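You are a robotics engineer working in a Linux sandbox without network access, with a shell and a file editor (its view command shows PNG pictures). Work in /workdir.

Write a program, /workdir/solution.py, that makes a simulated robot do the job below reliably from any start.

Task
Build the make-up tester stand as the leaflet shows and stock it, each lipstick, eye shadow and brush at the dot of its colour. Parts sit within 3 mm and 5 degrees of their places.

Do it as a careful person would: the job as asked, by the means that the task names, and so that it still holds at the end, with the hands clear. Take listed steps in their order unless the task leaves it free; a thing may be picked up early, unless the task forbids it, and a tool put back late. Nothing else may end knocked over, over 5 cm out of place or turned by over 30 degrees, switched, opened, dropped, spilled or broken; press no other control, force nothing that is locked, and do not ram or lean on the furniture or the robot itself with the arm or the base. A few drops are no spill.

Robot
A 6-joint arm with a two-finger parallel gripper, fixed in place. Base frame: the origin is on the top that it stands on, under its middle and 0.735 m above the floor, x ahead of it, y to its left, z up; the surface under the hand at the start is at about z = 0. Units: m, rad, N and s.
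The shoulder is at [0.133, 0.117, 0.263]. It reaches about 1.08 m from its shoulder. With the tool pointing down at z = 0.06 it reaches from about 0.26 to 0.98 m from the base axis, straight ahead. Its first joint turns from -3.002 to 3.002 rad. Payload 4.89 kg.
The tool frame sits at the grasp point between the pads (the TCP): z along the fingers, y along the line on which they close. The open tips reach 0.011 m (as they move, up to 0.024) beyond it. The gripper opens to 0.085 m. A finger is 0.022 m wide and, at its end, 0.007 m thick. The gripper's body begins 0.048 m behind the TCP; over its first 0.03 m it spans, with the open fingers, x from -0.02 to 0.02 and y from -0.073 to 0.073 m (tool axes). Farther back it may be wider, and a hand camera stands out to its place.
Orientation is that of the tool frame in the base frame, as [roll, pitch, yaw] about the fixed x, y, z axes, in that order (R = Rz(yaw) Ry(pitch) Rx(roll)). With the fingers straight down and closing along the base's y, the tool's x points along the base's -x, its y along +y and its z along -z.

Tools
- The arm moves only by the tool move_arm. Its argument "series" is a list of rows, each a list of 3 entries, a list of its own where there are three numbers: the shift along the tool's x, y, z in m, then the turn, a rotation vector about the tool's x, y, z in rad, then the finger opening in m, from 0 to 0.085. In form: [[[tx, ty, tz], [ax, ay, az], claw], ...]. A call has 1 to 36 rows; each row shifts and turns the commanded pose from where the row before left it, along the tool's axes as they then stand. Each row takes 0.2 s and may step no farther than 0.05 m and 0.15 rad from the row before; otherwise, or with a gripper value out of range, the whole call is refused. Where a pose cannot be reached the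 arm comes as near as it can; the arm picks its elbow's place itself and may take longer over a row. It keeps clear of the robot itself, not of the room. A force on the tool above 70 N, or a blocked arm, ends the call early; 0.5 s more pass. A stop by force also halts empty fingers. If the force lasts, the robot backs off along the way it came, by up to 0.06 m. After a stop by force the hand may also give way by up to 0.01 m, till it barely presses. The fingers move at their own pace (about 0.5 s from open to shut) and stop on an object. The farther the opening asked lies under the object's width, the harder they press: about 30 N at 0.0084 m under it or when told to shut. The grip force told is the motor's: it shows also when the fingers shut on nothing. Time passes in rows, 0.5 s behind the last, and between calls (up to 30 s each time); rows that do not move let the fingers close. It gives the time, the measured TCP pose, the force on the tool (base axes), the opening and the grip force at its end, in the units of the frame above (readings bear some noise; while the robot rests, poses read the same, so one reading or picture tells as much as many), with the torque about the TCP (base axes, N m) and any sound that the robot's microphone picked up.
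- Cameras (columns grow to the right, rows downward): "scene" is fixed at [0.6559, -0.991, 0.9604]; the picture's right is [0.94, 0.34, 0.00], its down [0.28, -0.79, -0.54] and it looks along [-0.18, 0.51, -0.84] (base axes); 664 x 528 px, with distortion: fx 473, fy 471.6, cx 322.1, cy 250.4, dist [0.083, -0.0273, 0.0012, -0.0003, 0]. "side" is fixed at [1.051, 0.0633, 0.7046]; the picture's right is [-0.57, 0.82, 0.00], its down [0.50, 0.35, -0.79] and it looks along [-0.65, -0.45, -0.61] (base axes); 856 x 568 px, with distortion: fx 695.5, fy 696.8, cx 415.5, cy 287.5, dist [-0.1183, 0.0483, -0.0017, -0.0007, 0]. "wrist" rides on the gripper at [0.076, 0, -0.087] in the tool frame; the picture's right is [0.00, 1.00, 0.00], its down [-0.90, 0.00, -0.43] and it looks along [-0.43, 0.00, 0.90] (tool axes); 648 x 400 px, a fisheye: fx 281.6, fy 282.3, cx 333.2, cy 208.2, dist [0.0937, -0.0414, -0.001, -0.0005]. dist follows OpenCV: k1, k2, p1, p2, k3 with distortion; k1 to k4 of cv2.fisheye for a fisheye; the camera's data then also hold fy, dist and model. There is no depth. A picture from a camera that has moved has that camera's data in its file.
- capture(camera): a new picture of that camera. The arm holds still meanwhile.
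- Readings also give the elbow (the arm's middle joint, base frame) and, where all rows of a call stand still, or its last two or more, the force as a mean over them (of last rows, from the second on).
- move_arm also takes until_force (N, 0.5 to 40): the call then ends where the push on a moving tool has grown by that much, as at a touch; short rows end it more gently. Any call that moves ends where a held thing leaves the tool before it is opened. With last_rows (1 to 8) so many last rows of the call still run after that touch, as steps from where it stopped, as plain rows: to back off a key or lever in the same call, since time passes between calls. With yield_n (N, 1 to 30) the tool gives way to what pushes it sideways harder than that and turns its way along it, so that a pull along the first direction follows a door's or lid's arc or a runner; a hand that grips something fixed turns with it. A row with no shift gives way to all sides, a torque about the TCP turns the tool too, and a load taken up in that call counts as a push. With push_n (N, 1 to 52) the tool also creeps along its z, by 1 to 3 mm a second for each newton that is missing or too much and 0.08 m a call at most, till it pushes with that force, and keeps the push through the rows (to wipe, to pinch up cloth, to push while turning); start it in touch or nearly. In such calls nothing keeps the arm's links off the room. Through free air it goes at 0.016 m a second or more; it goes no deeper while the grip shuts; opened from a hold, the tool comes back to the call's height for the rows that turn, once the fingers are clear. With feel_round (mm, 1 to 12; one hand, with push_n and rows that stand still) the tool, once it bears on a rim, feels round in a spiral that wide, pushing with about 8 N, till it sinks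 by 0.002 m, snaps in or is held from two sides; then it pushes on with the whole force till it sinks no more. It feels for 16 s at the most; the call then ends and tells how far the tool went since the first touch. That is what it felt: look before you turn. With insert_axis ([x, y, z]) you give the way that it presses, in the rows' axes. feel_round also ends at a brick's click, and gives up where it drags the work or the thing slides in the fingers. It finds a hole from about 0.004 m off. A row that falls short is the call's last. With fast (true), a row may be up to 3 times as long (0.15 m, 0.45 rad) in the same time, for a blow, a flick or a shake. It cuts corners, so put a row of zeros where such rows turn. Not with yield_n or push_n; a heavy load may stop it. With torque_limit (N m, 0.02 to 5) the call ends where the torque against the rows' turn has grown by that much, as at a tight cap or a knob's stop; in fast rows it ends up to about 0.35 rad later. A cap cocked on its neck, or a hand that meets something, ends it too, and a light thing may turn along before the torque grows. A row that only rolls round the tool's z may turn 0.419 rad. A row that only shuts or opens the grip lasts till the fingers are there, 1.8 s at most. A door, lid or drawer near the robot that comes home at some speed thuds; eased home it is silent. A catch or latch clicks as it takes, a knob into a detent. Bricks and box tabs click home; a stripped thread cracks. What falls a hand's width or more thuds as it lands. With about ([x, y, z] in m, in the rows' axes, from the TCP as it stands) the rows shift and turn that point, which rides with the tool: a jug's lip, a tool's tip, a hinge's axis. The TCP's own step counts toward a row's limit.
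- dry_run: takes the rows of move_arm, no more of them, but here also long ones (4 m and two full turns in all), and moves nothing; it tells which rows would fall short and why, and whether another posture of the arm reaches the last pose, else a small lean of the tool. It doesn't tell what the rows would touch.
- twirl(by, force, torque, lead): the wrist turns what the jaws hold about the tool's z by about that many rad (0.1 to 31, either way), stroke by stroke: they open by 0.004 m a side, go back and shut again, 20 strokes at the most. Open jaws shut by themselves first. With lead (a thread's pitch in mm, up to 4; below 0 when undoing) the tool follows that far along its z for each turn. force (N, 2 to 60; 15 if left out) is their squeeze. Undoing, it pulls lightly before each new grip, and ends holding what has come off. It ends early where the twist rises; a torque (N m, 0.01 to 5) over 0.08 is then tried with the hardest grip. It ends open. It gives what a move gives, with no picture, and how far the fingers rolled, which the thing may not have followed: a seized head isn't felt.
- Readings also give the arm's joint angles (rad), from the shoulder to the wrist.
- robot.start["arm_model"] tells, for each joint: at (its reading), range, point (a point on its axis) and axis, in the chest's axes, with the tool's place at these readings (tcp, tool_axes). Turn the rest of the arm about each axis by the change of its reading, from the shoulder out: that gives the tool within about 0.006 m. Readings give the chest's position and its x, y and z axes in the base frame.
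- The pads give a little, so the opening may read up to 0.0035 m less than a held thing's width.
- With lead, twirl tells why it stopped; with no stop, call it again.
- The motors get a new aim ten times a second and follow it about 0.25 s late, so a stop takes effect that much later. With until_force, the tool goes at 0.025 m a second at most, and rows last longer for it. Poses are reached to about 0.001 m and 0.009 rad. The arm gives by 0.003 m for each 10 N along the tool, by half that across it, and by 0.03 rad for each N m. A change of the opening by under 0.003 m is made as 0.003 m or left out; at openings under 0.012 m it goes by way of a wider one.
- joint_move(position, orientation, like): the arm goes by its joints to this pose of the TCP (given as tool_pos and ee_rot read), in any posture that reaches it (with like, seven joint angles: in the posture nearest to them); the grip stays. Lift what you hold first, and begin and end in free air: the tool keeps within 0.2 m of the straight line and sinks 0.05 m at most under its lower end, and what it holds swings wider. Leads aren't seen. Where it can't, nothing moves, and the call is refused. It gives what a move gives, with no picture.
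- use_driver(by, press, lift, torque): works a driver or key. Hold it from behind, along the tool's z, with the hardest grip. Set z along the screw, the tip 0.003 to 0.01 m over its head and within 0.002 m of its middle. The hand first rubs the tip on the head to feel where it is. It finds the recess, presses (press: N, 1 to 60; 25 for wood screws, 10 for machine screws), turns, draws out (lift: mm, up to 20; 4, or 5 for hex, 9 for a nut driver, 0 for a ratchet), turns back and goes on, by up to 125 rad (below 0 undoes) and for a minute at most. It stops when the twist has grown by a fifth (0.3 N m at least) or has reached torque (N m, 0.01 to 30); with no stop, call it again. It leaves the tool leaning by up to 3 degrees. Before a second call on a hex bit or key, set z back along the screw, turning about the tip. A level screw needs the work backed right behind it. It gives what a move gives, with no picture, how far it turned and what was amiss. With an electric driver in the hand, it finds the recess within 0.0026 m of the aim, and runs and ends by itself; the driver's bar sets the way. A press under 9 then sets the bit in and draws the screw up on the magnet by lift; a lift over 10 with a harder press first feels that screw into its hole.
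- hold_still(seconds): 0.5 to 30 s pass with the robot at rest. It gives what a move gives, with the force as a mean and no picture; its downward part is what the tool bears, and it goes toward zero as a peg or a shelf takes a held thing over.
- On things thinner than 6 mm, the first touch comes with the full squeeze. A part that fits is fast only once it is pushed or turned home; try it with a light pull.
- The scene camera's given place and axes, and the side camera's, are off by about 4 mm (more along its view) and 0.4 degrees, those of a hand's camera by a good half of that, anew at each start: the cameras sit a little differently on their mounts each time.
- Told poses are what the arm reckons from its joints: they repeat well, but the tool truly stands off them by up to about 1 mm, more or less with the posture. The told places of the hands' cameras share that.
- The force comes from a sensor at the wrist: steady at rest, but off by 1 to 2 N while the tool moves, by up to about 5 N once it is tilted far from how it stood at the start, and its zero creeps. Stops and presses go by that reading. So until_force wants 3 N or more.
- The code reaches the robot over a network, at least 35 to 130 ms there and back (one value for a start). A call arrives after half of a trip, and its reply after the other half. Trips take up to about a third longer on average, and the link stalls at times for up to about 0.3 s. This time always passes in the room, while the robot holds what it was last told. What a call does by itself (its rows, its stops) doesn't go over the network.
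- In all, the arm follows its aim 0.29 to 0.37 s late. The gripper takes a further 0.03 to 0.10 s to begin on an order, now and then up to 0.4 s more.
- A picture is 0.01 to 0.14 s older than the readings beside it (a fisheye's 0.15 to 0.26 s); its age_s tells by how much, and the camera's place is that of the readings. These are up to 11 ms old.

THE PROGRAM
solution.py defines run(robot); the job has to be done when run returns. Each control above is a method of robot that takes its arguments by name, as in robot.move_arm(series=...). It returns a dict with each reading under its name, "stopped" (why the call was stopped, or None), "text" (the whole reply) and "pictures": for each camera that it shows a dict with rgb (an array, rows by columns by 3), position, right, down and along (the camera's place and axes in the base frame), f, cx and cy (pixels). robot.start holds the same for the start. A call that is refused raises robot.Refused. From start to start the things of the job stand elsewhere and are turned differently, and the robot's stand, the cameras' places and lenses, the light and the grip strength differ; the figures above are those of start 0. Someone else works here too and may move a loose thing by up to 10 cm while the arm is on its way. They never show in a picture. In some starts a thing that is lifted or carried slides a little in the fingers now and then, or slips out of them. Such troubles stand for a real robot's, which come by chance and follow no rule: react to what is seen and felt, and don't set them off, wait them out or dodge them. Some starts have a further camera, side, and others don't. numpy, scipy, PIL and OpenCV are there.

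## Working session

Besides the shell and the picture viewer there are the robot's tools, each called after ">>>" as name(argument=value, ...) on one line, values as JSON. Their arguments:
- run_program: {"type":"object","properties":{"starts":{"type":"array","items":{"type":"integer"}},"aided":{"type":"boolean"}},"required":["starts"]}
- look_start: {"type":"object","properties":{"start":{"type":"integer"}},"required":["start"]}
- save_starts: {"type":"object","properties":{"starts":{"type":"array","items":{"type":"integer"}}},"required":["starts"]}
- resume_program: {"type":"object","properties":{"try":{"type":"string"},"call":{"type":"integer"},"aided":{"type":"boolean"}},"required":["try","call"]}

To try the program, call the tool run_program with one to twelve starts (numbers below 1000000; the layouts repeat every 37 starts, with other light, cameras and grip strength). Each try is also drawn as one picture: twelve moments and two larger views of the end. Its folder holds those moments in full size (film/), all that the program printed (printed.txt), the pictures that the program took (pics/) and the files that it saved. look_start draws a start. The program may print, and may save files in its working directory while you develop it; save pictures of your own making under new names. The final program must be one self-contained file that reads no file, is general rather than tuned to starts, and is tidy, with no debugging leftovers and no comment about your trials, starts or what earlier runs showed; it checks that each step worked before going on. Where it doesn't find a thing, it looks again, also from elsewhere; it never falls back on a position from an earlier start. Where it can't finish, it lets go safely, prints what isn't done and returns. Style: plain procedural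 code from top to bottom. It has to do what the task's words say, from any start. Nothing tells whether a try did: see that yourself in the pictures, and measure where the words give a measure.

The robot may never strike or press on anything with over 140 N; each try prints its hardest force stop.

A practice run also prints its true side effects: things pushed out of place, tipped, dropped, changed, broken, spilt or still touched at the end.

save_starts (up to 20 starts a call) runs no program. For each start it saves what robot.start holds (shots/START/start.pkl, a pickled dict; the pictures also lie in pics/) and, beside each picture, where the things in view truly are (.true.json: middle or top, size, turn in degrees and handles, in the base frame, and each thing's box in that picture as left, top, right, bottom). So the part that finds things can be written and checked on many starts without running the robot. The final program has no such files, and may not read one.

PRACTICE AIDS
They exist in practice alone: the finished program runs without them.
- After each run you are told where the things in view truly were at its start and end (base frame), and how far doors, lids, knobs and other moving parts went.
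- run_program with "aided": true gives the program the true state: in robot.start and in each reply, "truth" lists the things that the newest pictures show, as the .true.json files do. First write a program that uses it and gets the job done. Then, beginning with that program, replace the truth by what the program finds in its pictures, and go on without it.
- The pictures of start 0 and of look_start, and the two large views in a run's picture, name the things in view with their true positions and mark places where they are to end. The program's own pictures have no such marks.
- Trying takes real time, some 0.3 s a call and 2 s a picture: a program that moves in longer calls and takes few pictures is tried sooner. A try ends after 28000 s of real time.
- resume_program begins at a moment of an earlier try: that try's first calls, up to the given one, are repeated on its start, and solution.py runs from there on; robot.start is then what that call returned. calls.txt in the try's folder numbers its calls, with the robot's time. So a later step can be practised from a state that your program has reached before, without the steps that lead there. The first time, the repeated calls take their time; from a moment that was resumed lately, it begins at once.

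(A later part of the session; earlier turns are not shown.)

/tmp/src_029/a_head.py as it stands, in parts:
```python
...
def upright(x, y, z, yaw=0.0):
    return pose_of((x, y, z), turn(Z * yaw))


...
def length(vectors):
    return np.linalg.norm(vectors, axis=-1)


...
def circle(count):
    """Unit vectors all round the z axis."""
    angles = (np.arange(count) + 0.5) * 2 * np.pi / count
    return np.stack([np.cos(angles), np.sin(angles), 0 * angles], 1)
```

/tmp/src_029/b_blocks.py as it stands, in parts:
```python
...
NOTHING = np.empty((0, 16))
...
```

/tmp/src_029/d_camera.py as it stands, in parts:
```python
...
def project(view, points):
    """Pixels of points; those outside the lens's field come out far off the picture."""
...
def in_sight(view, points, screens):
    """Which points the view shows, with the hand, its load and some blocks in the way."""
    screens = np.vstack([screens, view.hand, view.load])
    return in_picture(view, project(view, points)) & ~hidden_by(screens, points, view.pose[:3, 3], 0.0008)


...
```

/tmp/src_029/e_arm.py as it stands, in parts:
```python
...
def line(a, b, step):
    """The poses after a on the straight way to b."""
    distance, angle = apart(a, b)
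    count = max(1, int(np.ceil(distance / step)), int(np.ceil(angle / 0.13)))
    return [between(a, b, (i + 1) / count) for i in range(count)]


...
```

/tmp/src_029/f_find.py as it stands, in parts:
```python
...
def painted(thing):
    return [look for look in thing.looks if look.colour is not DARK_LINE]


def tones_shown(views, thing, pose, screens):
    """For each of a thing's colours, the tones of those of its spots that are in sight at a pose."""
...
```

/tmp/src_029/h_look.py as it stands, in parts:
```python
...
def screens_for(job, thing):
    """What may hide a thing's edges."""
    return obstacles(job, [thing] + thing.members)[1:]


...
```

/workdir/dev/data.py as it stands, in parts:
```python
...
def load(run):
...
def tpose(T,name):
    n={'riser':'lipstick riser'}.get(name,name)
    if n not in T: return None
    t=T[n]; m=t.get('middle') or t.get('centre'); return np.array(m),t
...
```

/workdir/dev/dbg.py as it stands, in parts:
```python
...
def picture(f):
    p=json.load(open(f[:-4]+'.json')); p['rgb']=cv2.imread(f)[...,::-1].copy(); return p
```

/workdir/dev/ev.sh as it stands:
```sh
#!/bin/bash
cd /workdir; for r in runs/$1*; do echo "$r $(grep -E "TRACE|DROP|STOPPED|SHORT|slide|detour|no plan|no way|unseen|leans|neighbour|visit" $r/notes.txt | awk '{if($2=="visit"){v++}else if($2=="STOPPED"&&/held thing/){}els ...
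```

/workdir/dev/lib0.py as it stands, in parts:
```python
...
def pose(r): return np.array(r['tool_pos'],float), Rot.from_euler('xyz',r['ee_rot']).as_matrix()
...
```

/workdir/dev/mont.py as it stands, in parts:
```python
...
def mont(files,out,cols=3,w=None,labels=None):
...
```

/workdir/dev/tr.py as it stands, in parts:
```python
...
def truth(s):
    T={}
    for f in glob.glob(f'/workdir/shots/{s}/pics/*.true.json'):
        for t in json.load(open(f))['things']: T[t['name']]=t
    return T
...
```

```bash
cd /workdir/dev; ./ev.sh 031; for s in 121 369; do grep -E "sight|visit|costs|mount" ../runs/031_start$s/notes.txt | head -60 | cut -c1-200; echo; done
```

```text
runs/031_start121 | 411.1 slide 1.9506  | 423.0 slide 1.6534  | 963.8 TRACE Traceback  visits 42
runs/031_start339 visits 2
runs/031_start343 | 387.6 slide 1.1855  | 839.7 slide 0.2887  | 876.7 SHORT (np.float64(0.003237455261003747),  visits 4
runs/031_start353 | 210.0 DROP pink  | 222.7 detour False  | 222.7 no plan  | 239.7 detour False  | 239.7 no plan  | 257.2 detour False  | 257.2 no plan  | 274.9 detour False  | 274.9 no plan  | 292.6 detour False  | 292.6 no plan  | 791.9 slide 1.9895  visits 8
runs/031_start369 | 339.8 neighbour purple  | 356.2 SHORT (np.float64(0.003825194068849356),  | 634.1 SHORT (np.float64(0.0039431227594445475),  | 903.2 SHORT (np.float64(0.0042769639976154815),  | 923.9 TRACE Traceback  visits 41
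runs/031_start399 visits 3
   0.0 sight leaflet [0.3602, 0.2009, 0.086] 0.861 0.3505 0.5125 0.8403 0.8146
   0.0 sight leaflet [0.3584, 0.2373, 0.0806] 0.8661 0.2364 0.1491 0.224 0.2166
   0.0 sight leaflet [0.3547, 0.1914, 0.0795] 0.8688 0.2134 0.2672 0.3404 0.3338
   0.0 sight leaflet [0.4797, -0.1101, 0.0817] 0.8662 0.1537 0.2567 0.1213 0.1213
   0.0 sight base [0.5776, 0.0617, 0.0142] 1.0 0.333 0.4902 1.0 1.0
   0.0 sight base [0.6758, 0.1344, 0.0135] 1.0 0.1614 0.34 0.1578 0.1578
   0.0 sight base [0.8332, 0.1541, 0.0124] 1.0 0.1594 0.3333 0.1794 0.1794
   0.0 sight base [0.6908, 0.2214, 0.0124] 1.0 0.156 0.2438 0.1879 0.1879
  11.4 sight leaflet [0.3256, 0.4777, 0.0814] 0.8659 0.2251 0.2354 0.074 0.0238
  11.4 sight leaflet [0.3291, 0.5187, 0.0814] 0.8659 0.2184 0.3677 0.1818 0.0427
  11.4 sight leaflet [0.3511, 0.2032, 0.0835] 0.8621 0.2125 0.2105 0.4302 0.4135
  11.4 sight leaflet [0.3759, 0.4235, 0.0815] 0.8654 0.2065 0.1138 0.0952 0.0345
  11.4 sight beige lipstick [0.7678, 0.3491, 0.0384] 1.0 0.5365 0.5159 0.5199 0.5199
  11.4 sight beige lipstick [0.6373, 0.2737, 0.0384] 1.0 0.4349 0.1886 0.5638 0.5638
  11.4 sight beige lipstick [0.6688, 0.4621, 0.0384] 1.0 0.4269 0.4385 0.5436 0.5436
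  11.4 sight beige lipstick [0.7235, 0.2808, 0.0384] 1.0 0.4127 0.3888 0.5402 0.5402
  11.4 sight pink lipstick [0.6878, 0.373, 0.0384] 1.0 0.5234 0.7639 0.4427 0.4427
  11.4 sight pink lipstick [0.7296, 0.2166, 0.0384] 1.0 0.3321 0.3234 0.5395 0.5395
  11.4 sight pink lipstick [0.6373, 0.2737, 0.0384] 1.0 0.2793 0.1971 0.557 0.557
  11.4 sight pink lipstick [0.6688, 0.4621, 0.0384] 1.0 0.2002 0.2452 0.5436 0.5436
  11.4 sight orange lipstick [0.6373, 0.2737, 0.0384] 1.0 0.5461 0.5622 0.5503 0.5503
  11.4 sight orange lipstick [0.7674, 0.3475, 0.0384] 1.0 0.4866 0.6012 0.5211 0.5211
  11.4 sight orange lipstick [0.6688, 0.4621, 0.0384] 1.0 0.3255 0.4438 0.5436 0.5436
  11.4 sight red lipstick [0.6373, 0.2737, 0.0384] 1.0 0.3241 0.3405 0.5638 0.5638
  11.4 sight red lipstick [0.6688, 0.4621, 0.0384] 1.0 0.1249 0.1989 0.5436 0.5436
  11.4 sight purple lipstick [0.7306, 0.2185, 0.0384] 1.0 0.449 0.4565 0.5526 0.5526
  11.4 sight purple lipstick [0.756, 0.2057, 0.0384] 1.0 0.132 0.1194 0.1908 0.1908
  11.4 sight brown lipstick [0.6688, 0.4621, 0.0384] 1.0 0.5426 0.4977 0.5436 0.5436
  11.4 sight brown lipstick [0.6373, 0.2737, 0.0384] 1.0 0.2377 0.2056 0.5503 0.5503
  11.4 sight brown lipstick [0.6784, 0.4642, 0.0384] 1.0 0.1857 0.1276 0.3252 0.3252
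  11.4 sight brown lipstick [0.7672, 0.3477, 0.0384] 1.0 0.1315 0.2555 0.5682 0.5682
  11.4 sight green eye shadow [0.7491, 0.2026, 0.011] 1.0 0.3239 0.1301 0.3678 0.3678
  11.4 sight green eye shadow [0.7148, 0.1963, 0.011] 1.0 0.2935 0.1299 0.2473 0.2473
  11.4 sight green eye shadow [0.6253, 0.2656, 0.011] 1.0 0.1866 0.1364 0.3399 0.3399
  11.4 sight green eye shadow [0.6347, 0.2647, 0.011] 1.0 0.183 0.1051 0.2305 0.2305
  11.4 sight yellow eye shadow [0.7486, 0.2028, 0.011] 1.0 0.3414 0.356 0.3347 0.3347
  11.4 sight yellow eye shadow [0.7407, 0.2887, 0.011] 1.0 0.2469 0.471 0.2409 0.2409
  11.4 sight yellow eye shadow [0.6766, 0.4527, 0.011] 1.0 0.2459 0.2287 0.1818 0.1818
  11.4 sight grey eye shadow [0.7148, 0.1963, 0.011] 1.0 0.2672 0.8625 0.2472 0.2472
  11.4 sight grey eye shadow [0.7485, 0.202, 0.011] 1.0 0.2468 0.5045 0.4138 0.4138
  11.4 sight grey eye shadow [0.6766, 0.4527, 0.011] 1.0 0.1809 0.6558 0.1818 0.1818
  11.4 sight grey eye shadow [0.6591, 0.4676, 0.011] 1.0 0.1679 0.652 0.2045 0.2045
  11.4 costs lipstick [[0.0871, 0.2235, 0.0452, 0.9576, 0.8229, 0.1786], [0.1562, 0.0186, 0.3525, 1.392, 0.2661, 0.3942], [0.3303, 0.2307, 0.0521, 0.3648, 0.5829, 0.2118], [0.0337, 0.2321, 0.3225, 1.7
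  45.1 sight leaflet [0.4074, 0.3388, 0.0804] 0.8596 0.2612 0.1489 0.3569 0.3416
  45.1 sight leaflet [0.4, 0.3306, 0.0832] 0.8634 0.2352 0.2168 0.389 0.3722
  45.1 sight leaflet [0.3817, 0.5965, 0.0803] 0.866 0.1817 0.1166 0.086 0.0456
  45.1 sight leaflet [0.4053, 0.3721, 0.0801] 0.8651 0.1691 0.0646 0.152 0.1387
  49.6 sight base [0.5734, 0.0671, 0.0113] 1.0 0.4173 0.523 0.8817 0.7899
  49.6 sight base [0.7088, -0.2086, 0.0133] 1.0 0.2073 0.7676 0.22 0.0286
  49.6 sight base [0.6591, -0.2055, 0.0122] 1.0 0.1965 0.2679 0.2009 0.0492
  49.6 sight base [0.6638, 0.1651, 0.0135] 1.0 0.1922 0.3417 0.1656 0.0742
  53.1 sight base [0.5733, 0.0664, 0.0122] 1.0 0.3551 0.4699 0.4829 0.3974
  53.1 sight base [0.6837, 0.2785, 0.0108] 1.0 0.2162 0.3333 0.1917 0.0315
  53.1 sight base [0.7264, 0.2536, 0.0133] 1.0 0.185 0.3498 0.1549 0.0399
  53.1 sight base [0.6935, 0.2687, 0.0108] 1.0 0.1824 0.3333 0.1662 0.0368
  61.6 sight base [0.5775, 0.0669, 0.0115] 1.0 0.4093 0.4751 0.7998 0.6436
  61.6 sight base [0.7178, 0.2429, 0.0138] 1.0 0.3137 0.3363 0.3156 0.1619
  61.6 sight base [0.7137, 0.2601, 0.0104] 1.0 0.2458 0.1584 0.2947 0.1282
  64.7 sight base [0.5778, 0.0671, 0.0106] 1.0 0.3498 0.4558 0.502 0.4105
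  64.7 sight base [0.7029, 0.2349, 0.0142] 1.0 0.2166 0.3635 0.2402 0.0594

   0.0 sight leaflet [0.3324, 0.1644, 0.0827] 0.8634 0.5014 0.6811 0.7989 0.7989
   0.0 sight leaflet [0.3318, 0.1511, 0.081] 0.8665 0.2795 0.3435 0.2457 0.2457
   0.0 sight leaflet [0.3276, 0.2071, 0.0819] 0.8656 0.2306 0.2785 0.2376 0.2376
   0.0 sight leaflet [-0.4006, 0.7607, 0.0818] 0.8659 0.2244 0.3334 0.1459 0.0604
   0.0 sight base [0.5529, -0.0535, 0.011] 1.0 0.5529 0.7484 1.0 1.0
  10.3 sight leaflet [0.324, 0.1603, 0.0756] 0.8739 0.2315 0.1745 0.2836 0.2123
  10.3 sight leaflet [0.3347, 0.1325, 0.0803] 0.8656 0.1832 0.1196 0.1797 0.1336
  10.3 sight leaflet [0.3033, -0.0991, 0.0825] 0.8654 0.1704 0.2026 0.0892 0.035
  10.3 sight leaflet [0.1619, 0.0575, 0.0821] 0.8661 0.1667 0.2044 0.1543 0.0568
  10.3 sight leaflet [0.3325, 0.1644, 0.0827] 0.8634 0.4946 0.675 0.7962 0.7962
  10.3 sight leaflet [0.3315, 0.1513, 0.0808] 0.8665 0.279 0.3524 0.2514 0.2514
  10.3 sight leaflet [0.3276, 0.2072, 0.082] 0.8656 0.2578 0.2911 0.2404 0.2404
  10.3 sight leaflet [-0.3959, 0.7657, 0.0809] 0.8662 0.2211 0.3334 0.1139 0.0465
  17.4 sight leaflet [0.3231, 0.1603, 0.081] 0.8642 0.2372 0.2202 0.348 0.303
  17.4 sight leaflet [0.1705, 0.1114, 0.0818] 0.8659 0.1964 0.1094 0.1267 0.0771
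  17.4 sight leaflet [0.1706, 0.5913, 0.0807] 0.8646 0.1691 0.1373 0.1557 0.1102
  17.4 sight beige lipstick [0.705, 0.2239, 0.0384] 1.0 0.4282 0.3886 0.514 0.514
  17.4 sight beige lipstick [0.5717, 0.2143, 0.0384] 1.0 0.4058 0.2129 0.585 0.585
  17.4 sight beige lipstick [0.5816, 0.2195, 0.0384] 1.0 0.3976 0.2886 0.5068 0.5068
  17.4 sight beige lipstick [0.6728, 0.2073, 0.0384] 1.0 0.2745 0.1132 0.6329 0.6329
  17.4 sight pink lipstick [0.6796, 0.2823, 0.0384] 1.0 0.4451 0.3994 0.5085 0.5085
  17.4 sight pink lipstick [0.6725, 0.207, 0.0384] 1.0 0.429 0.217 0.5977 0.5977
  17.4 sight pink lipstick [0.7051, 0.224, 0.0384] 1.0 0.2134 0.1487 0.5293 0.5293
  17.4 sight pink lipstick [0.5892, 0.2217, 0.0384] 1.0 0.1945 0.1701 0.3279 0.3279
  17.4 sight orange lipstick [0.5824, 0.2178, 0.0384] 1.0 0.6485 0.6493 0.4247 0.4247
  17.4 sight orange lipstick [0.6728, 0.2073, 0.0384] 1.0 0.2411 0.1249 0.6396 0.6396
  17.4 sight orange lipstick [0.6796, 0.2823, 0.0384] 1.0 0.1517 0.2 0.5085 0.5085
  17.4 sight red lipstick [0.5788, 0.2166, 0.0384] 1.0 0.2878 0.3658 0.4694 0.4694
  17.4 sight purple lipstick [0.6725, 0.2069, 0.0384] 1.0 0.3843 0.4528 0.5774 0.5774
  17.4 sight purple lipstick [0.6933, 0.2181, 0.0384] 1.0 0.1241 0.1114 0.4232 0.4232
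  17.4 sight brown lipstick [0.5821, 0.2177, 0.0384] 1.0 0.2606 0.2286 0.4178 0.4178
  17.4 sight brown lipstick [0.6726, 0.2072, 0.0384] 1.0 0.1461 0.1145 0.6317 0.6317
  17.4 sight green eye shadow [0.6724, 0.2168, 0.011] 1.0 0.2617 0.1346 0.23 0.23
  17.4 sight green eye shadow [0.7089, 0.1887, 0.011] 1.0 0.1972 0.1217 0.2285 0.2285
  17.4 sight yellow eye shadow [0.6724, 0.2168, 0.011] 1.0 0.3057 0.3869 0.2376 0.2376
  17.4 sight yellow eye shadow [0.7227, 0.2375, 0.011] 1.0 0.286 0.5996 0.231 0.231
  17.4 sight yellow eye shadow [0.6967, 0.2222, 0.011] 1.0 0.2738 0.3989 0.2643 0.2643
  17.4 sight grey eye shadow [0.7274, 0.3076, 0.011] 1.0 0.228 0.8834 0.0862 0.0622
  17.4 sight grey eye shadow [0.7258, 0.2047, 0.011] 1.0 0.2277 0.8777 0.2345 0.2345
  17.4 sight grey eye shadow [0.7243, 0.3566, 0.011] 1.0 0.1882 0.7755 0.1247 0.0813
  17.4 sight brown lipstick [0.7185, 0.1964, 0.011] 0.0 0.1217 0.1428 0.1292 0.0818
  17.4 costs lipstick [[0.0331, 0.2184, 0.2971, 1.7051, 0.8402, 0.3178], [0.1114, 0.1033, 0.4485, 1.828, 0.4719, 0.4693], [0.4216, 0.3775, 0.0773, 0.2867, 0.7633, 0.2135], [0.3187, 0.1004, 0.4719, 1.3
  47.1 sight leaflet [0.3776, 0.3432, 0.0827] 0.8667 0.1968 0.1676 0.3078 0.2903
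  47.1 sight leaflet [0.4051, 0.4132, 0.0829] 0.8666 0.1522 0.0612 0.0859 0.0783
  47.1 sight leaflet [0.3888, 0.3413, 0.0824] 0.8626 0.4582 0.5306 0.7294 0.7294
  47.1 sight leaflet [0.3888, 0.3245, 0.0828] 0.8664 0.2997 0.3125 0.2403 0.2403
  47.1 sight leaflet [-0.3954, 0.7662, 0.0808] 0.8661 0.2225 0.3334 0.1131 0.0462
  47.1 sight leaflet [0.3878, 0.3753, 0.0805] 0.8661 0.2109 0.216 0.2644 0.2644
  53.6 sight leaflet [0.3772, 0.3434, 0.0812] 0.8633 0.2217 0.2149 0.373 0.36
  53.6 sight leaflet [0.8195, 0.2125, 0.081] 0.8668 0.1655 0.1202 0.0495 0.0257
  59.6 sight base [0.5479, -0.0515, 0.0073] 1.0 0.2956 0.4766 0.7426 0.6652
  59.6 sight base [0.4913, -0.1072, 0.0125] 1.0 0.1809 0.3391 0.0943 0.0926
  59.6 sight base [0.5678, -0.0387, 0.0136] 1.0 0.1601 0.3014 0.0895 0.0895
  59.6 sight base [0.4697, -0.1142, 0.0126] 1.0 0.1568 0.3398 0.0991 0.0991
  63.1 sight base [0.548, -0.0513, 0.0069] 1.0 0.3288 0.2924 0.8139 0.674
  63.1 sight base [0.6459, -0.2822, 0.0137] 1.0 0.2503 0.7583 0.2131 0.0111
  63.1 sight base [0.6423, -0.3039, 0.0133] 1.0 0.2409 0.3333 0.0 0.0
  63.1 sight base [0.6224, -0.2827, 0.0137] 1.0 0.2316 0.633 0.2444 0.0235
  71.5 sight base [0.5508, -0.0537, 0.0074] 1.0 0.328 0.4882 0.9212 0.7485
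  71.5 sight base [0.4398, -0.197, 0.0133] 1.0 0.2581 0.3846 0.1 0.0052
```

```bash
cd /workdir/dev; cat > ex1.py <<'E'
from data import *
save=[]
ims=[];lab=[]
for run in ['031_start121','031_start369','031_start343','031_start353','029_start111','029_start108']:
    job,D,V=load(run); s=int(run.split('start')[1]); T=truth(s%37)
    idx=[i for i,e in enumerate(D['log']) if 'view_from_above<views_of' in e['tag'] and e['poses']['base'] is not None and not e['done']]
    n=0
    for i in idx:
        v=V[i]; row=[]
        for t in job.parts[1:12]:
            m=tpose(T,t.name)
            if m is None: continue
            p=project(v,m[0]); 
            if not in_sight(v,m[0][None],NOTHING)[0] or length(m[0]-v.pose[:3,3])>.45: row.append(np.zeros((60,60,3),np.uint8)); continue
            im=cv2.copyMakeBorder(cv2.imread(v.file),50,50,50,50,0); x,y=np.int32(p)+50; row.append(im[y-30:y+30,x-30:x+30])
        if sum(r.any() for r in row)>7 and n<3: ims.append(np.hstack(row)); lab.append(run[-3:]+' '+str(i)); n+=1
mont(ims,'/workdir/v/a.png',1,1320,lab)
E
python3 ex1.py
```

```text
(no output)
```

View /workdir/v/a.png

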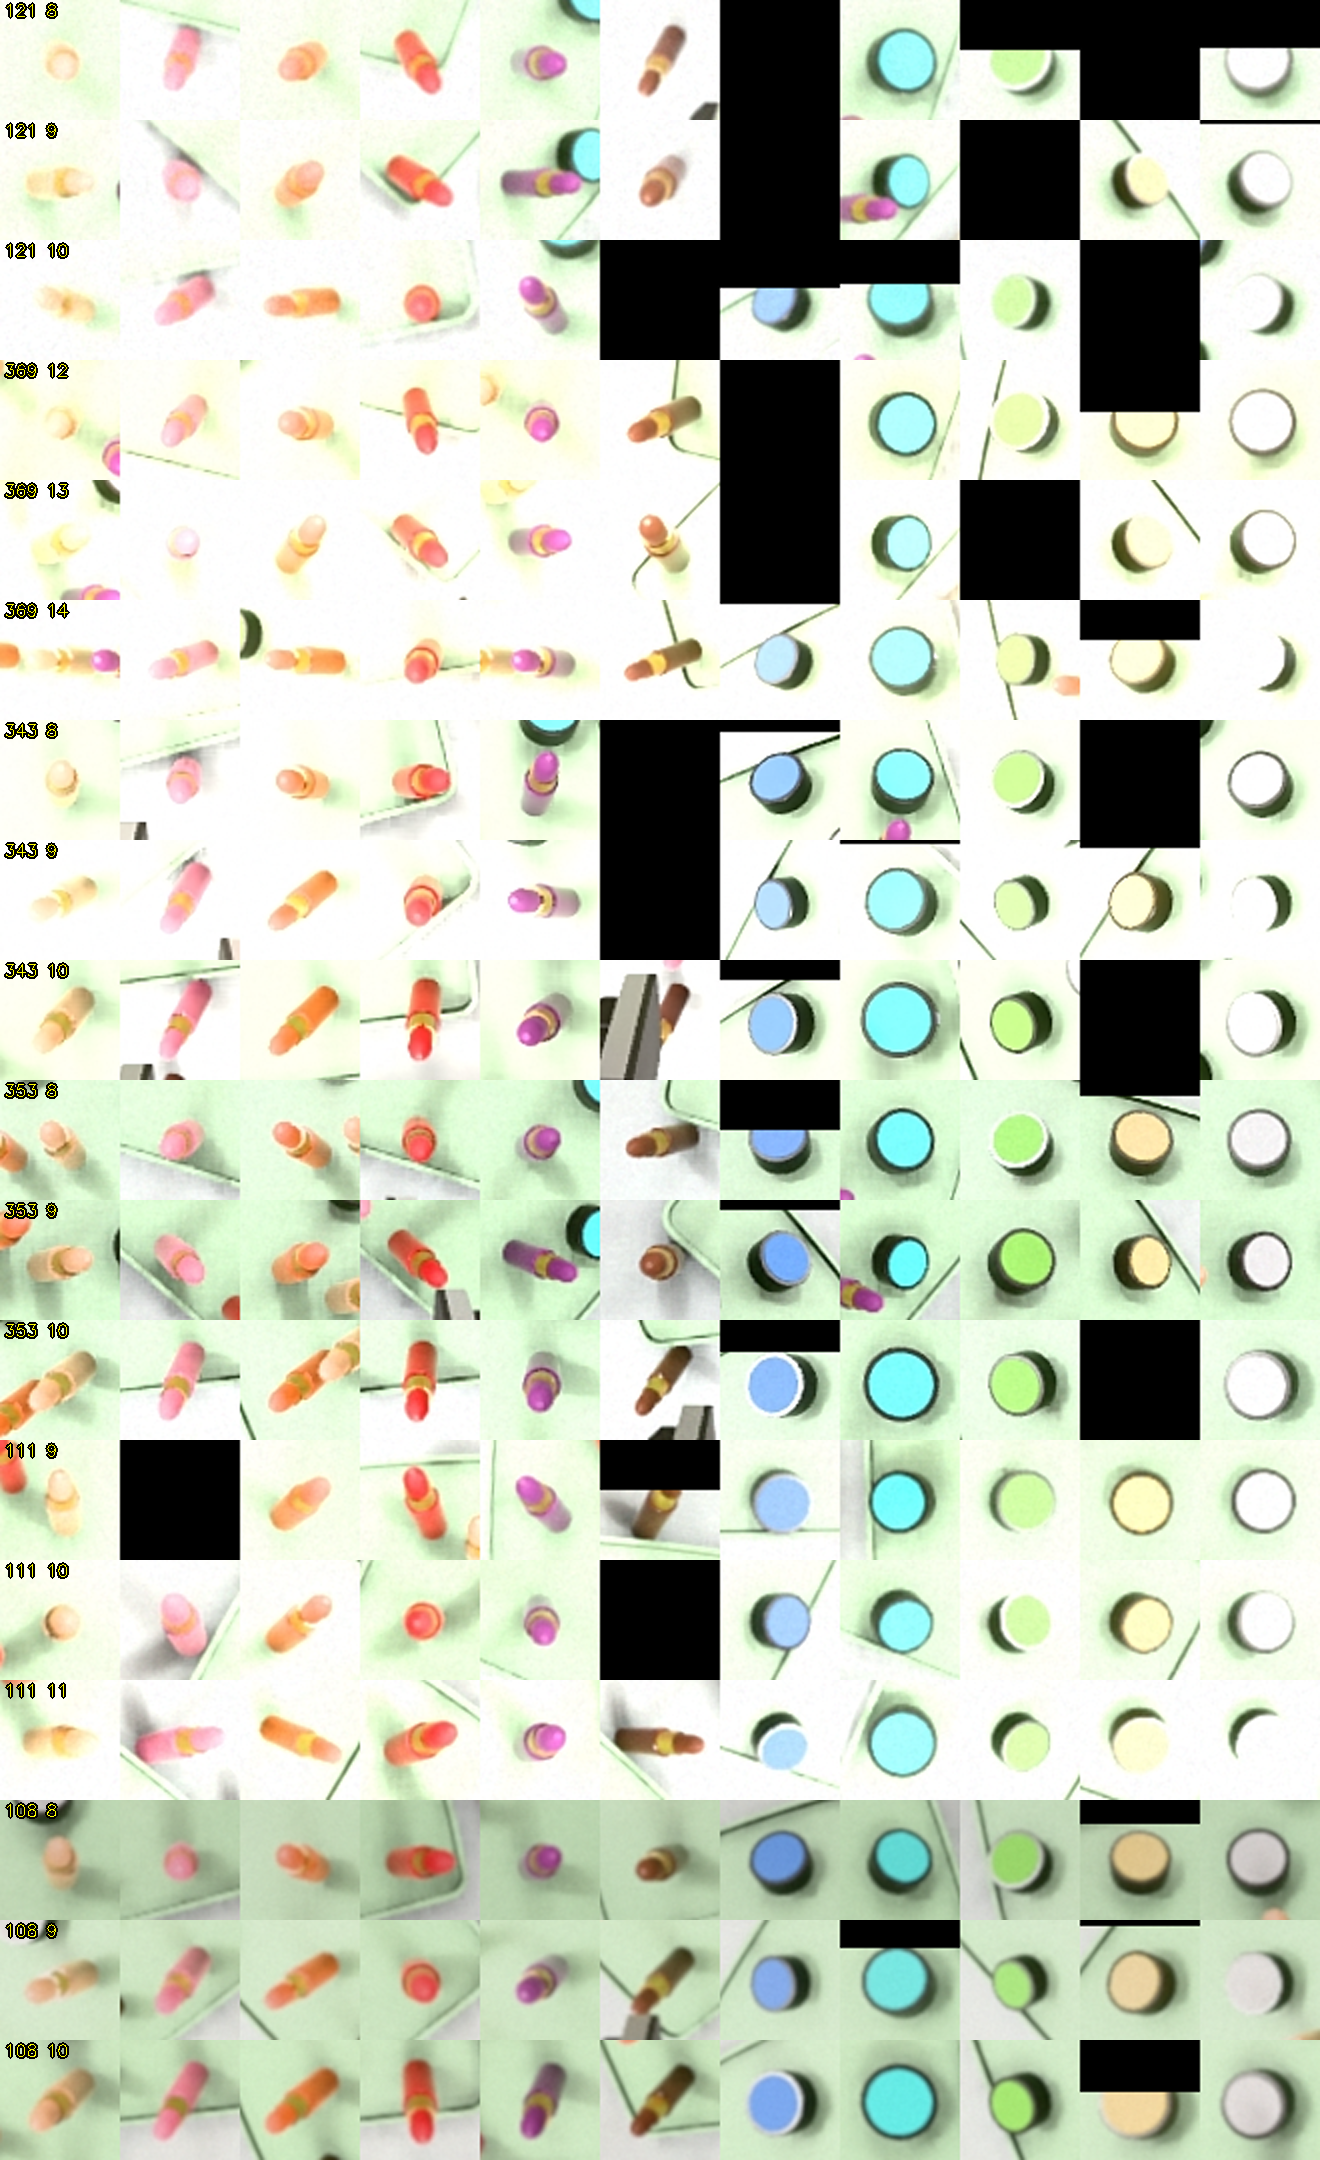

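```bash
cd /workdir/dev; cat > ex2.py <<'E'
from data import *
out=[]
for run in sorted(r.split('/')[-1] for r in glob.glob('/workdir/runs/029_*')+glob.glob('/workdir/runs/031_*')):
    job,D,V=load(run); s=int(run.split('start')[1]); T=truth(s%37)
    for i,e in enumerate(D['log']):
        if e['poses']['base'] is None or i<6 or i>75: continue
        bad=s in(121,369)
        if bad and any('lip' in n for n in e['done']): continue
        v=V[i]; raw=picture(v.file)['rgb'].astype(float); v.tones=v.image
        for t in job.things: t.pose=e['poses'][t.name]
        for t in job.parts[1:12]:
            if t.name==e['load'] or t.name in e['done']: t.pose=None if t.name==e['load'] else t.pose; continue
            m=tpose(T,t.name)
            if m is not None and m[0][2]>.012 and (bad or t.pose is None): t.pose=upright(*m[0][:2],m[0][2]-(.036 if t.kind=='lipstick' else .009))
        obs=[]
        for t in job.parts[1:12]:
            if t.pose is None or t.name==e['load'] or length(t.pose[:3,3]-v.pose[:3,3])>.45: continue
            for k,(look,sh) in enumerate(zip(painted(t),tones_shown([v],t,t.pose,screens_for(job,t)))):
                if len(sh)>=2: obs.append((t.name,k,look.colour,np.median(sh,0),t.name in e['done']))
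        if len(obs)>=5:
            lit=(raw.max(2)>12)&(v.clear>0); px=raw[lit]
            out.append(dict(run=run,i=i,obs=obs,q=np.percentile(px.mean(1),[10,25,50,75,90]),clip=(px.min(1)>248).mean(),clipmax=(px.max(1)>250).mean(),hist=np.histogram(px.mean(1),np.arange(0,258,2))[0]/len(px)))
        del V[i]
pickle.dump(out,open('/tmp/ex2.pkl','wb')); print(len(out))
E
python3 ex2.py; cat > ex3.py <<'E'
from data import *
import matplotlib; matplotlib.use('Agg'); import matplotlib.pyplot as plt
O=pickle.load(open('/tmp/ex2.pkl','rb'))
fig,ax=plt.subplots(2,3,figsize=(16,10)); ax=ax.ravel()
ps=np.exp(np.linspace(-1,1.3,60))
for o in O:
    M=np.array([x[2] for x in o['obs']],float); S=np.array([x[3] for x in o['obs']])
    err=[np.median(np.abs(255-255*(1-M/255)**p-S)) for p in ps]; o['p']=ps[np.argmin(err)]
P=np.array([o['p'] for o in O]); c=[hash(o['run'])%20 for o in O]
for a,k in zip(ax,[lambda o:o['clip'],lambda o:o['clipmax'],lambda o:o['q'][2],lambda o:o['q'][3]]): a.scatter([k(o) for o in O],P,c=c,cmap='tab20',s=8); a.set_yscale('log')
for a,sel in zip(ax[4:],[lambda o:o['clip']>.5,lambda o:o['clip']<.01]):
    for ch,col in enumerate('rgb'):
        xs=np.array([(x[2][ch],x[3][ch]) for o in O if sel(o) for x in o['obs']]); a.scatter(xs[:,0]+np.random.randn(len(xs)),xs[:,1],c=col,s=2)
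    a.plot([0,255],[0,255],'k'); u=np.arange(256); a.plot(u,255-255*(1-u/255)**1.8,'m')
plt.tight_layout(); plt.savefig('/workdir/v/a.png',dpi=80)
E
python3 ex3.py
```

```text
644Traceback (most recent call last):
  File "/workdir/dev/ex3.py", line 2, in <module>
    import matplotlib; matplotlib.use('Agg'); import matplotlib.pyplot as plt
    ^^^^^^^^^^^^^^^^^
ModuleNotFoundError: No module named 'matplotlib'
```

View /workdir/v/a.png

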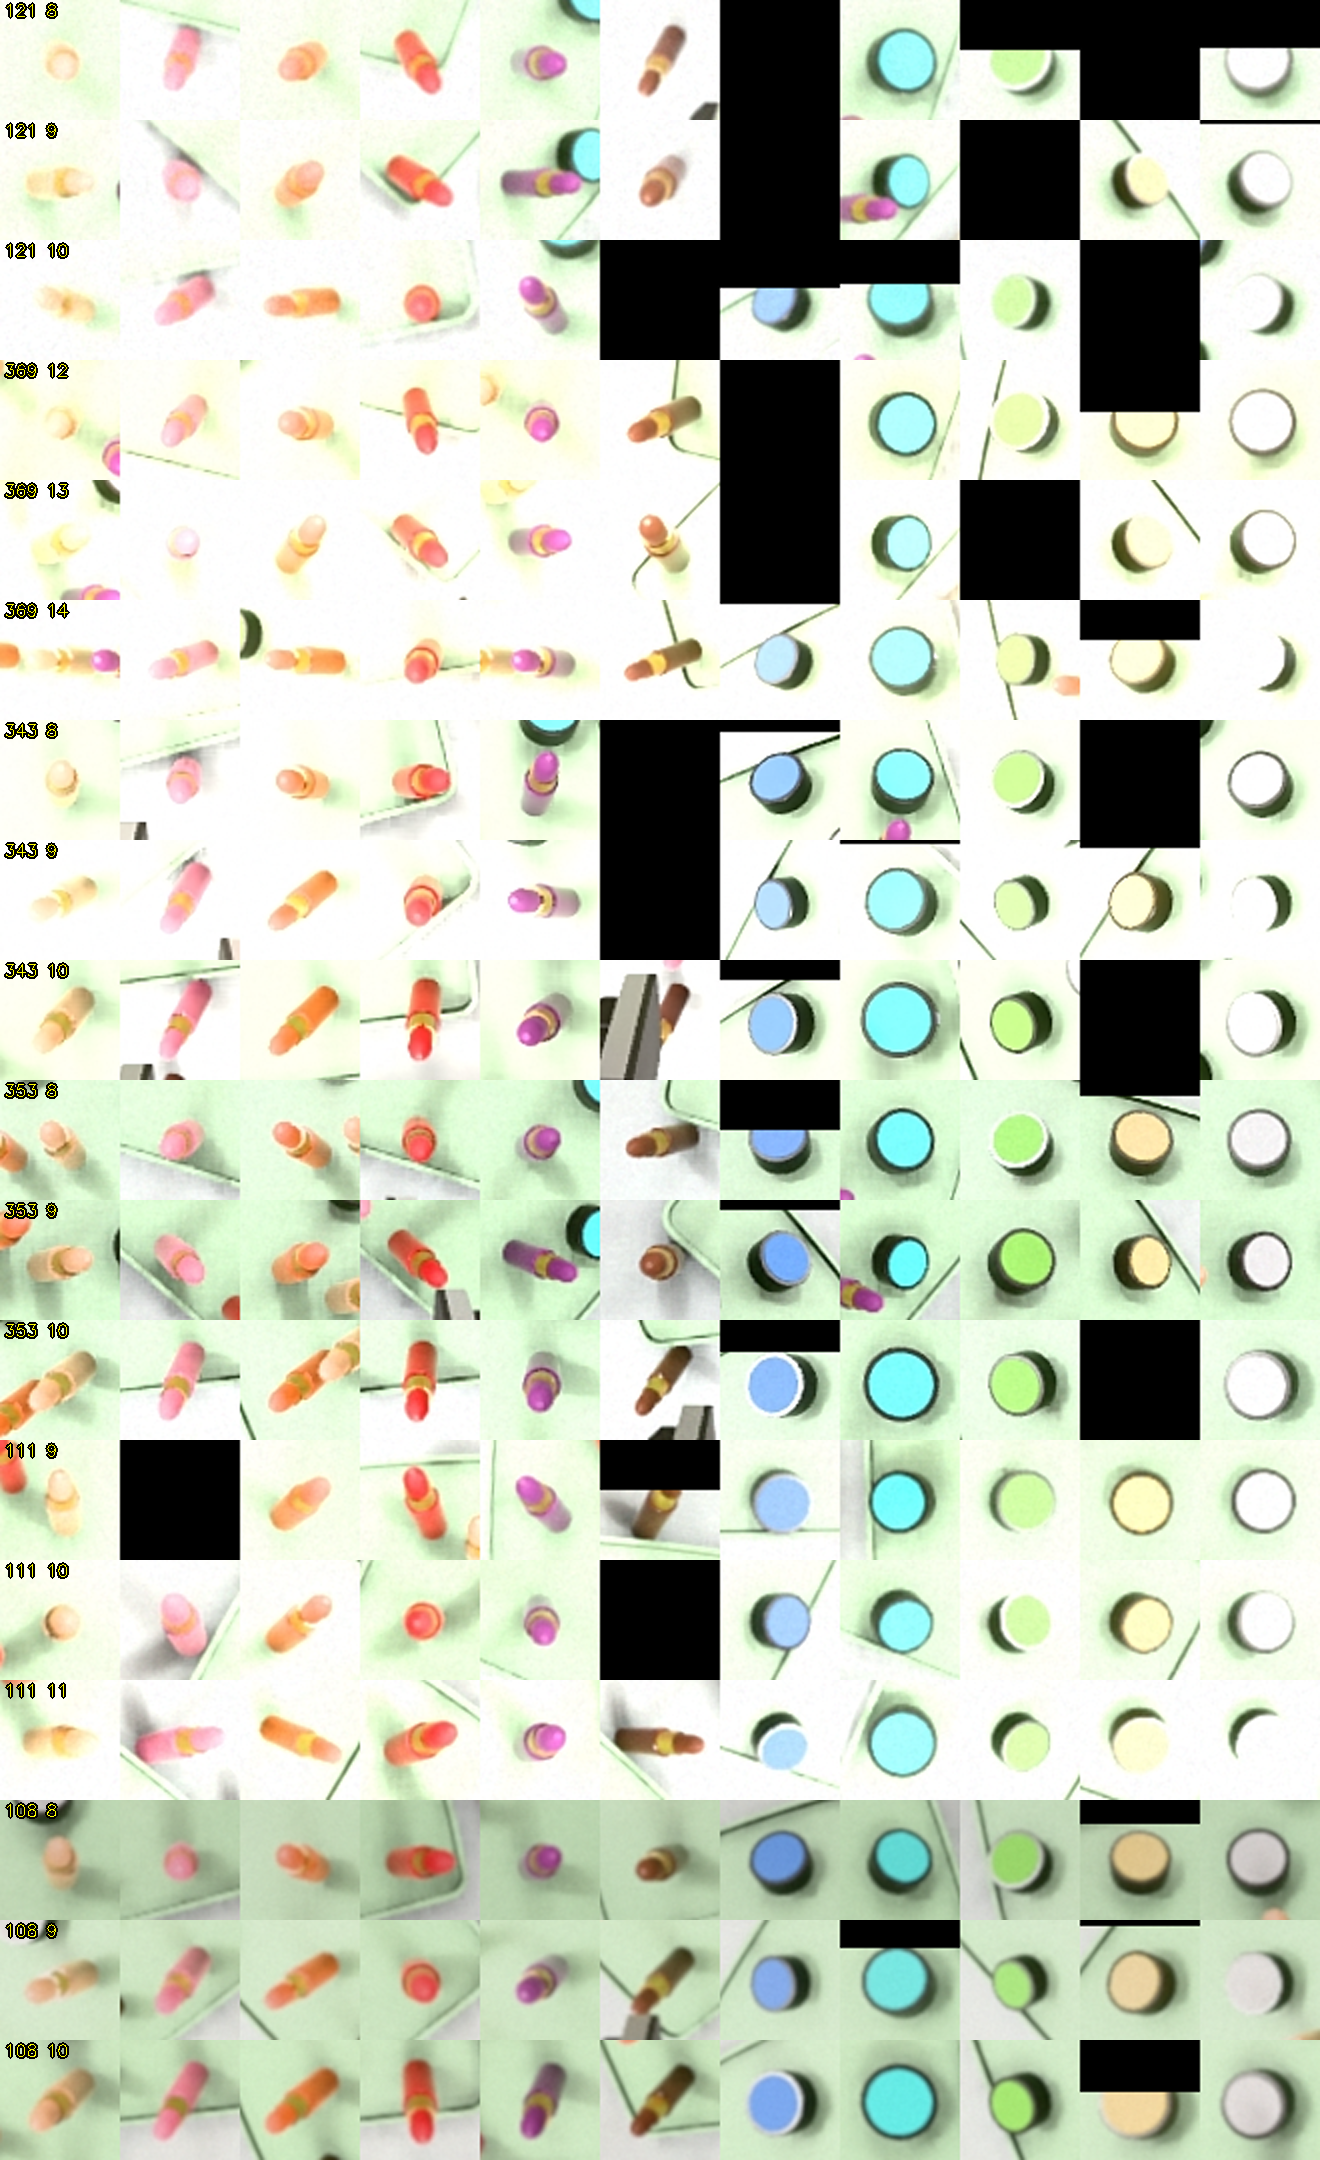

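```bash
cd /workdir/dev; cat > ex3.py <<'E'
from data import *
O=pickle.load(open('/tmp/ex2.pkl','rb'))
ps=np.exp(np.linspace(-1,1.3,60))
for o in O:
    M=np.array([x[2] for x in o['obs']],float); S=np.array([x[3] for x in o['obs']])
    err=[np.mean(np.minimum(30,np.abs(255-255*(1-M/255)**p-S))) for p in ps]; o['p']=ps[np.argmin(err)]
def plot(xs,ys,xr,yr,cols):
    im=np.full((420,500,3),255,np.uint8)
    f=lambda x,y:(int(30+460*(x-xr[0])/(xr[1]-xr[0])),int(400-390*(y-yr[0])/(yr[1]-yr[0])))
    for t in np.linspace(0,1,6):
        x=xr[0]+t*(xr[1]-xr[0]); y=yr[0]+t*(yr[1]-yr[0])
        cv2.line(im,f(x,yr[0]),f(x,yr[1]),(200,)*3); cv2.line(im,f(xr[0],y),f(xr[1],y),(200,)*3)
        cv2.putText(im,f'{x:.3g}',(f(x,0)[0]-12,415),0,.4,0); cv2.putText(im,f'{y:.3g}',(0,f(0,y)[1]),0,.4,0)
    for x,y,c in zip(xs,ys,cols): cv2.circle(im,f(x,y),2,c,-1)
    return im
rng=np.random.default_rng(0); C={r:tuple(map(int,rng.integers(0,230,3))) for r in {o['run'] for o in O}}
P=[o['p'] for o in O]; c=[C[o['run']] for o in O]
ims=[plot([k(o) for o in O],P,r,(0.4,2.9),c) for k,r in [(lambda o:o['clip'],(0,1)),(lambda o:o['clipmax'],(0,1)),(lambda o:o['q'][2],(155,255)),(lambda o:o['q'][3],(155,255))]]
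for sel in [lambda o:o['clip']>.5,lambda o:o['clip']<.01]:
    xs=np.array([(x[2][ch]+rng.normal(),x[3][ch],ch) for o in O[::1] if sel(o) for x in o['obs'] for ch in range(3)])[-4000:]
    u=np.arange(0,256,3.); xs=np.vstack([xs,np.c_[u,u,0*u+3],np.c_[u,255-255*(1-u/255)**1.8,0*u+3]])
    ims.append(plot(xs[:,0],xs[:,1],(0,255),(0,255),[[(0,0,255),(0,180,0),(255,0,0),(0,0,0)][int(k)] for k in xs[:,2]]))
mont(ims,'/workdir/v/a.png',3,None,['clip','clipmax','median','q75','bright','normal'])
E
python3 ex3.py
```

```text
(no output)
```

View /workdir/v/a.png

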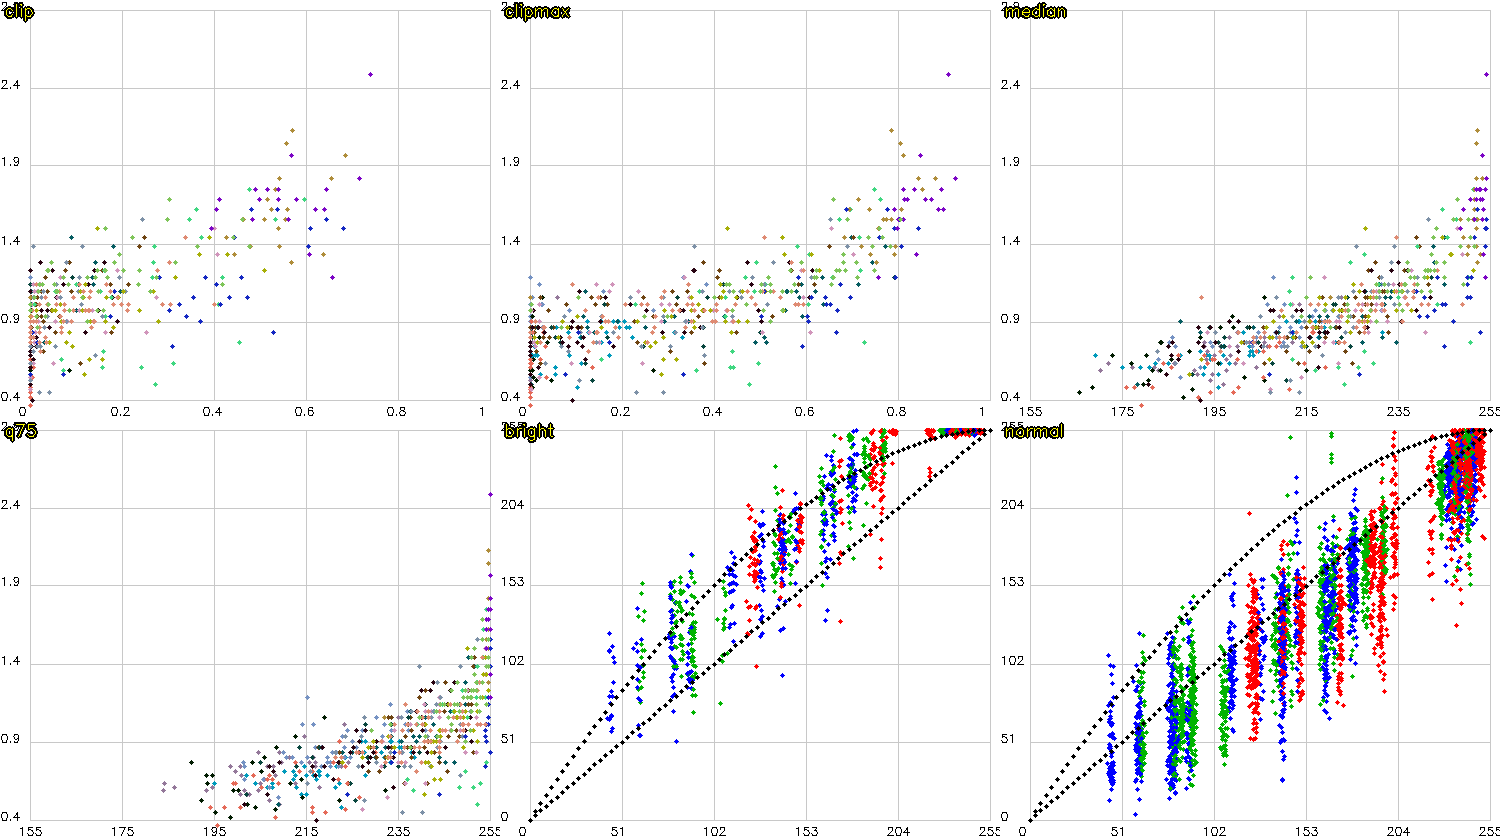

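```bash
cd /workdir; cat src/d_camera.py | head -50; sed -n 85,175p src/h_look.py; cat dev/edit.py
```

```text
# ------------------------------------------------------------------ pictures

def evened(colours):
    """Colours on a scale on which the grain is about the same in the dark and in the light."""
    return 16 * np.sqrt(colours + 8)


def slopes_of(image):
    """For each pixel, the products of the colours' slopes along its row and its column."""
    across, down = (cv2.Sobel(evened(image), -1, i, 1 - i, scale=1 / 8) for i in (1, 0))
    return np.stack([(across ** 2).sum(2), (across * down).sum(2), (down ** 2).sum(2)], 2)


def squares(ways):
    """The factors that turn the products of slopes into the squared slope along a direction."""
    return np.stack([ways[..., 0] ** 2, 2 * ways[..., 0] * ways[..., 1], ways[..., 1] ** 2], -1)


def make_view(picture, mount=np.eye(4), hand=NOTHING, load=NOTHING):
    """A picture with its camera, and the blocks of the hand and its load that stand before it.

    The mount is the hand camera's measured offset from its told place.
    """
    told = pose_of(picture["position"], np.array([picture["right"], picture["down"], picture["along"]]).T)
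    image = cv2.GaussianBlur(np.asarray(picture["rgb"], np.float32), (0, 0), 0.6)
    view = SimpleNamespace(image=image, tones=tones(image), slopes=slopes_of(image), maps={},
                           told=told, pose=told @ mount, hand=hand, load=load,
                           focal=np.array([picture["f"], picture.get("fy", picture["f"])]),
                           middle=np.array([picture["cx"], picture["cy"]]),
                           dist=np.array(picture.get("dist", np.zeros(5)), float),
                           fisheye=picture.get("model") == "fisheye", clear=np.zeros(image.shape[:2], np.float32))
    view.clear[2:-2, 2:-2] = 1
    for b in np.vstack([hand, load]):
        pixels = project(view, block_points([b], 0.01))
        pixels = pixels[pixels[:, 0] > -999]
        if len(pixels) > 2:
            cv2.fillConvexPoly(view.clear, cv2.convexHull(np.int32(pixels)), 0)
    return view


def project(view, points):
    """Pixels of points; those outside the lens's field come out far off the picture."""
    x, y, z = np.moveaxis((points - view.pose[:3, 3]) @ view.pose[:3, :3], -1, 0)
    k, radius = view.dist, np.maximum(np.hypot(x, y), 1e-12)
    angle = np.arctan2(radius, z)
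    if view.fisheye:
        a = angle ** 2
        scale = angle * (1 + a * (k[0] + a * (k[1] + a * (k[2] + a * k[3])))) / radius
        flat = np.stack([x * scale, y * scale], -1)
        for part in [part for part in job.parts if part.done]:
            part.pose = pose @ inverse(thing.last) @ part.pose
    if thing.kind in HOLDERS and is_upright(pose) and not (thing.done or thing.lost):
        thing.holder = placed(pose, HOLDERS[thing.kind])
    thing.pose = thing.last = pose


def guesses(job, views, thing, middle, radius, fallen):
    """The poses near a place at which the pictures may show a thing, with their scores."""
    if not thing.looks:
        return plate_candidates(views, thing, middle, radius) if len(views) > 1 and not fallen else []
    screens = screens_for(job, thing)
    if thing.lost:
        rests, decks = thing.rests * (not fallen), blocks_of([job.base])
    else:
        rests, decks = thing.rests[1:] if fallen else thing.rests[:1], NOTHING
    return [guess for rest in rests for guise in guises(thing, rest)
            for guess in candidates(views, guise, rest, middle, radius, screens, decks)]


def propped(thing, pose):
    """A pose; for a post or brush that has fallen, those near it in which one end may rest on something."""
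    if not thing.lost or thing.kind not in HOLDERS or is_upright(pose):
        return [pose]
    way, ground = pose[:3, 2], bottom_of(placed(pose, thing.shape.blocks))
    poses = [pose_of(pose[:3, 3] + way * slide, turn(np.cross(Z, way) * pitch) @ pose[:3, :3])
             for pitch, slide in product(np.arange(-3, 4) / 10, (0, -0.015, 0.015))]
    return [shifted(pose, Z * (ground - bottom_of(placed(pose, thing.shape.blocks)))) for pose in poses]


def twins(a, b):
    """Whether two things differ in their colours at most."""
    return a is b or a.kind == b.kind != "brush"


def sort_by_colour(things):
    """Deal out the places of the lipsticks, and those of the eye shadows, so that the colours agree best in all."""
    for kind in ("lipstick", "shadow"):
        group = [thing for thing in things if thing.kind == kind]
        found = [(thing.pose, thing.shades) for thing in group if thing.pose is not None]
        if found:
            costs = [[np.nansum(((shades - tones([look.colour for look in painted(thing)])) * (1, 1, 0.4)) ** 2)
                      for thing in group] for _, shades in found]
            note("costs", kind, np.array(costs))
            for thing in group:
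                thing.pose = None
            for i, j in zip(*linear_sum_assignment(costs)):
                group[j].pose, group[j].shades = found[i]
                group[j].last = group[j].pose


def is_sunken(thing, pose):
    return thing.seat is not None and bottom_of(placed(pose, thing.shape.blocks)) < -0.0035


def is_convincing(thing, fit, proof):
    """Whether edges and colours show a thing well enough. That a part lies fallen takes more, unless it was lost."""
    if thing.seat is None:
        return fit.support > 0.25 and fit.share > 0.34 and proof > 0.4 * (0.7 - fit.share)
    share = 0.44 if is_upright(fit.pose) else 0.5 if thing.lost else 0.62
    colours = 0.08 if thing.lost and fit.share > 0.75 and not is_upright(fit.pose) else 0.25
    return fit.support > 0.25 and fit.share > share and proof > colours and not is_sunken(thing, fit.pose)


def find_things(job, views, things, middle, radius):
    """Look for some things near a place, first upright and then fallen; those that are found get their poses."""
    missing = [thing for thing in things if thing.pose is None]
    for fallen in (False, True) if views else ():
        sightings = []
        for thing in [thing for thing in missing if thing.pose is None]:
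            screens = screens_for(job, thing)
            for score, guess in guesses(job, views, thing, middle, radius, fallen):
                if score > 0.12 and not overlaps(job, thing, guess):
                    fit = max((measure(job, views, thing, pose) for pose in propped(thing, guess)),
                              key=lambda option: option.count)
                    proof = colour_proof(views, thing, fit.pose, screens)
                    note("sight", thing.name, middle_of(thing, fit.pose), fit.pose[2, 2], score, proof, fit.share, fit.support)
                    if is_convincing(thing, fit, proof):
                        sightings.append((fit.support * fit.share * proof, thing, fit.pose))
        for _, seen, pose in sorted(sightings, key=lambda sighting: -sighting[0]):
            thing = next((t for t in [seen] + missing if t.pose is None and twins(t, seen)), None)
            if thing is not None and not overlaps(job, thing, pose):
                settle(job, thing, pose)
                shown = tones_shown(views, thing, pose, screens_for(job, thing))
                thing.shades = np.array([np.median(t, 0) if len(t) else np.full(3, np.nan) for t in shown])
    sort_by_colour(missing)


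def find_again(job, views, thing, radius):
    """Look for a thing near where it was; if it is not found, it keeps its former pose."""
    former, thing.pose = thing.pose, None
def sub(path, old, new, count=1):
    path='/workdir/'+path; s=open(path).read(); assert old in s, (path, old[:70]); open(path,'w').write(s.replace(old,new) if count==0 else s.replace(old,new,count))
def cut(path, a, b, new=''):
    path='/workdir/'+path; s=open(path).read(); i=s.index(a); j=s.index(b,i) if b else len(s); open(path,'w').write(s[:i]+new+s[j:])
```

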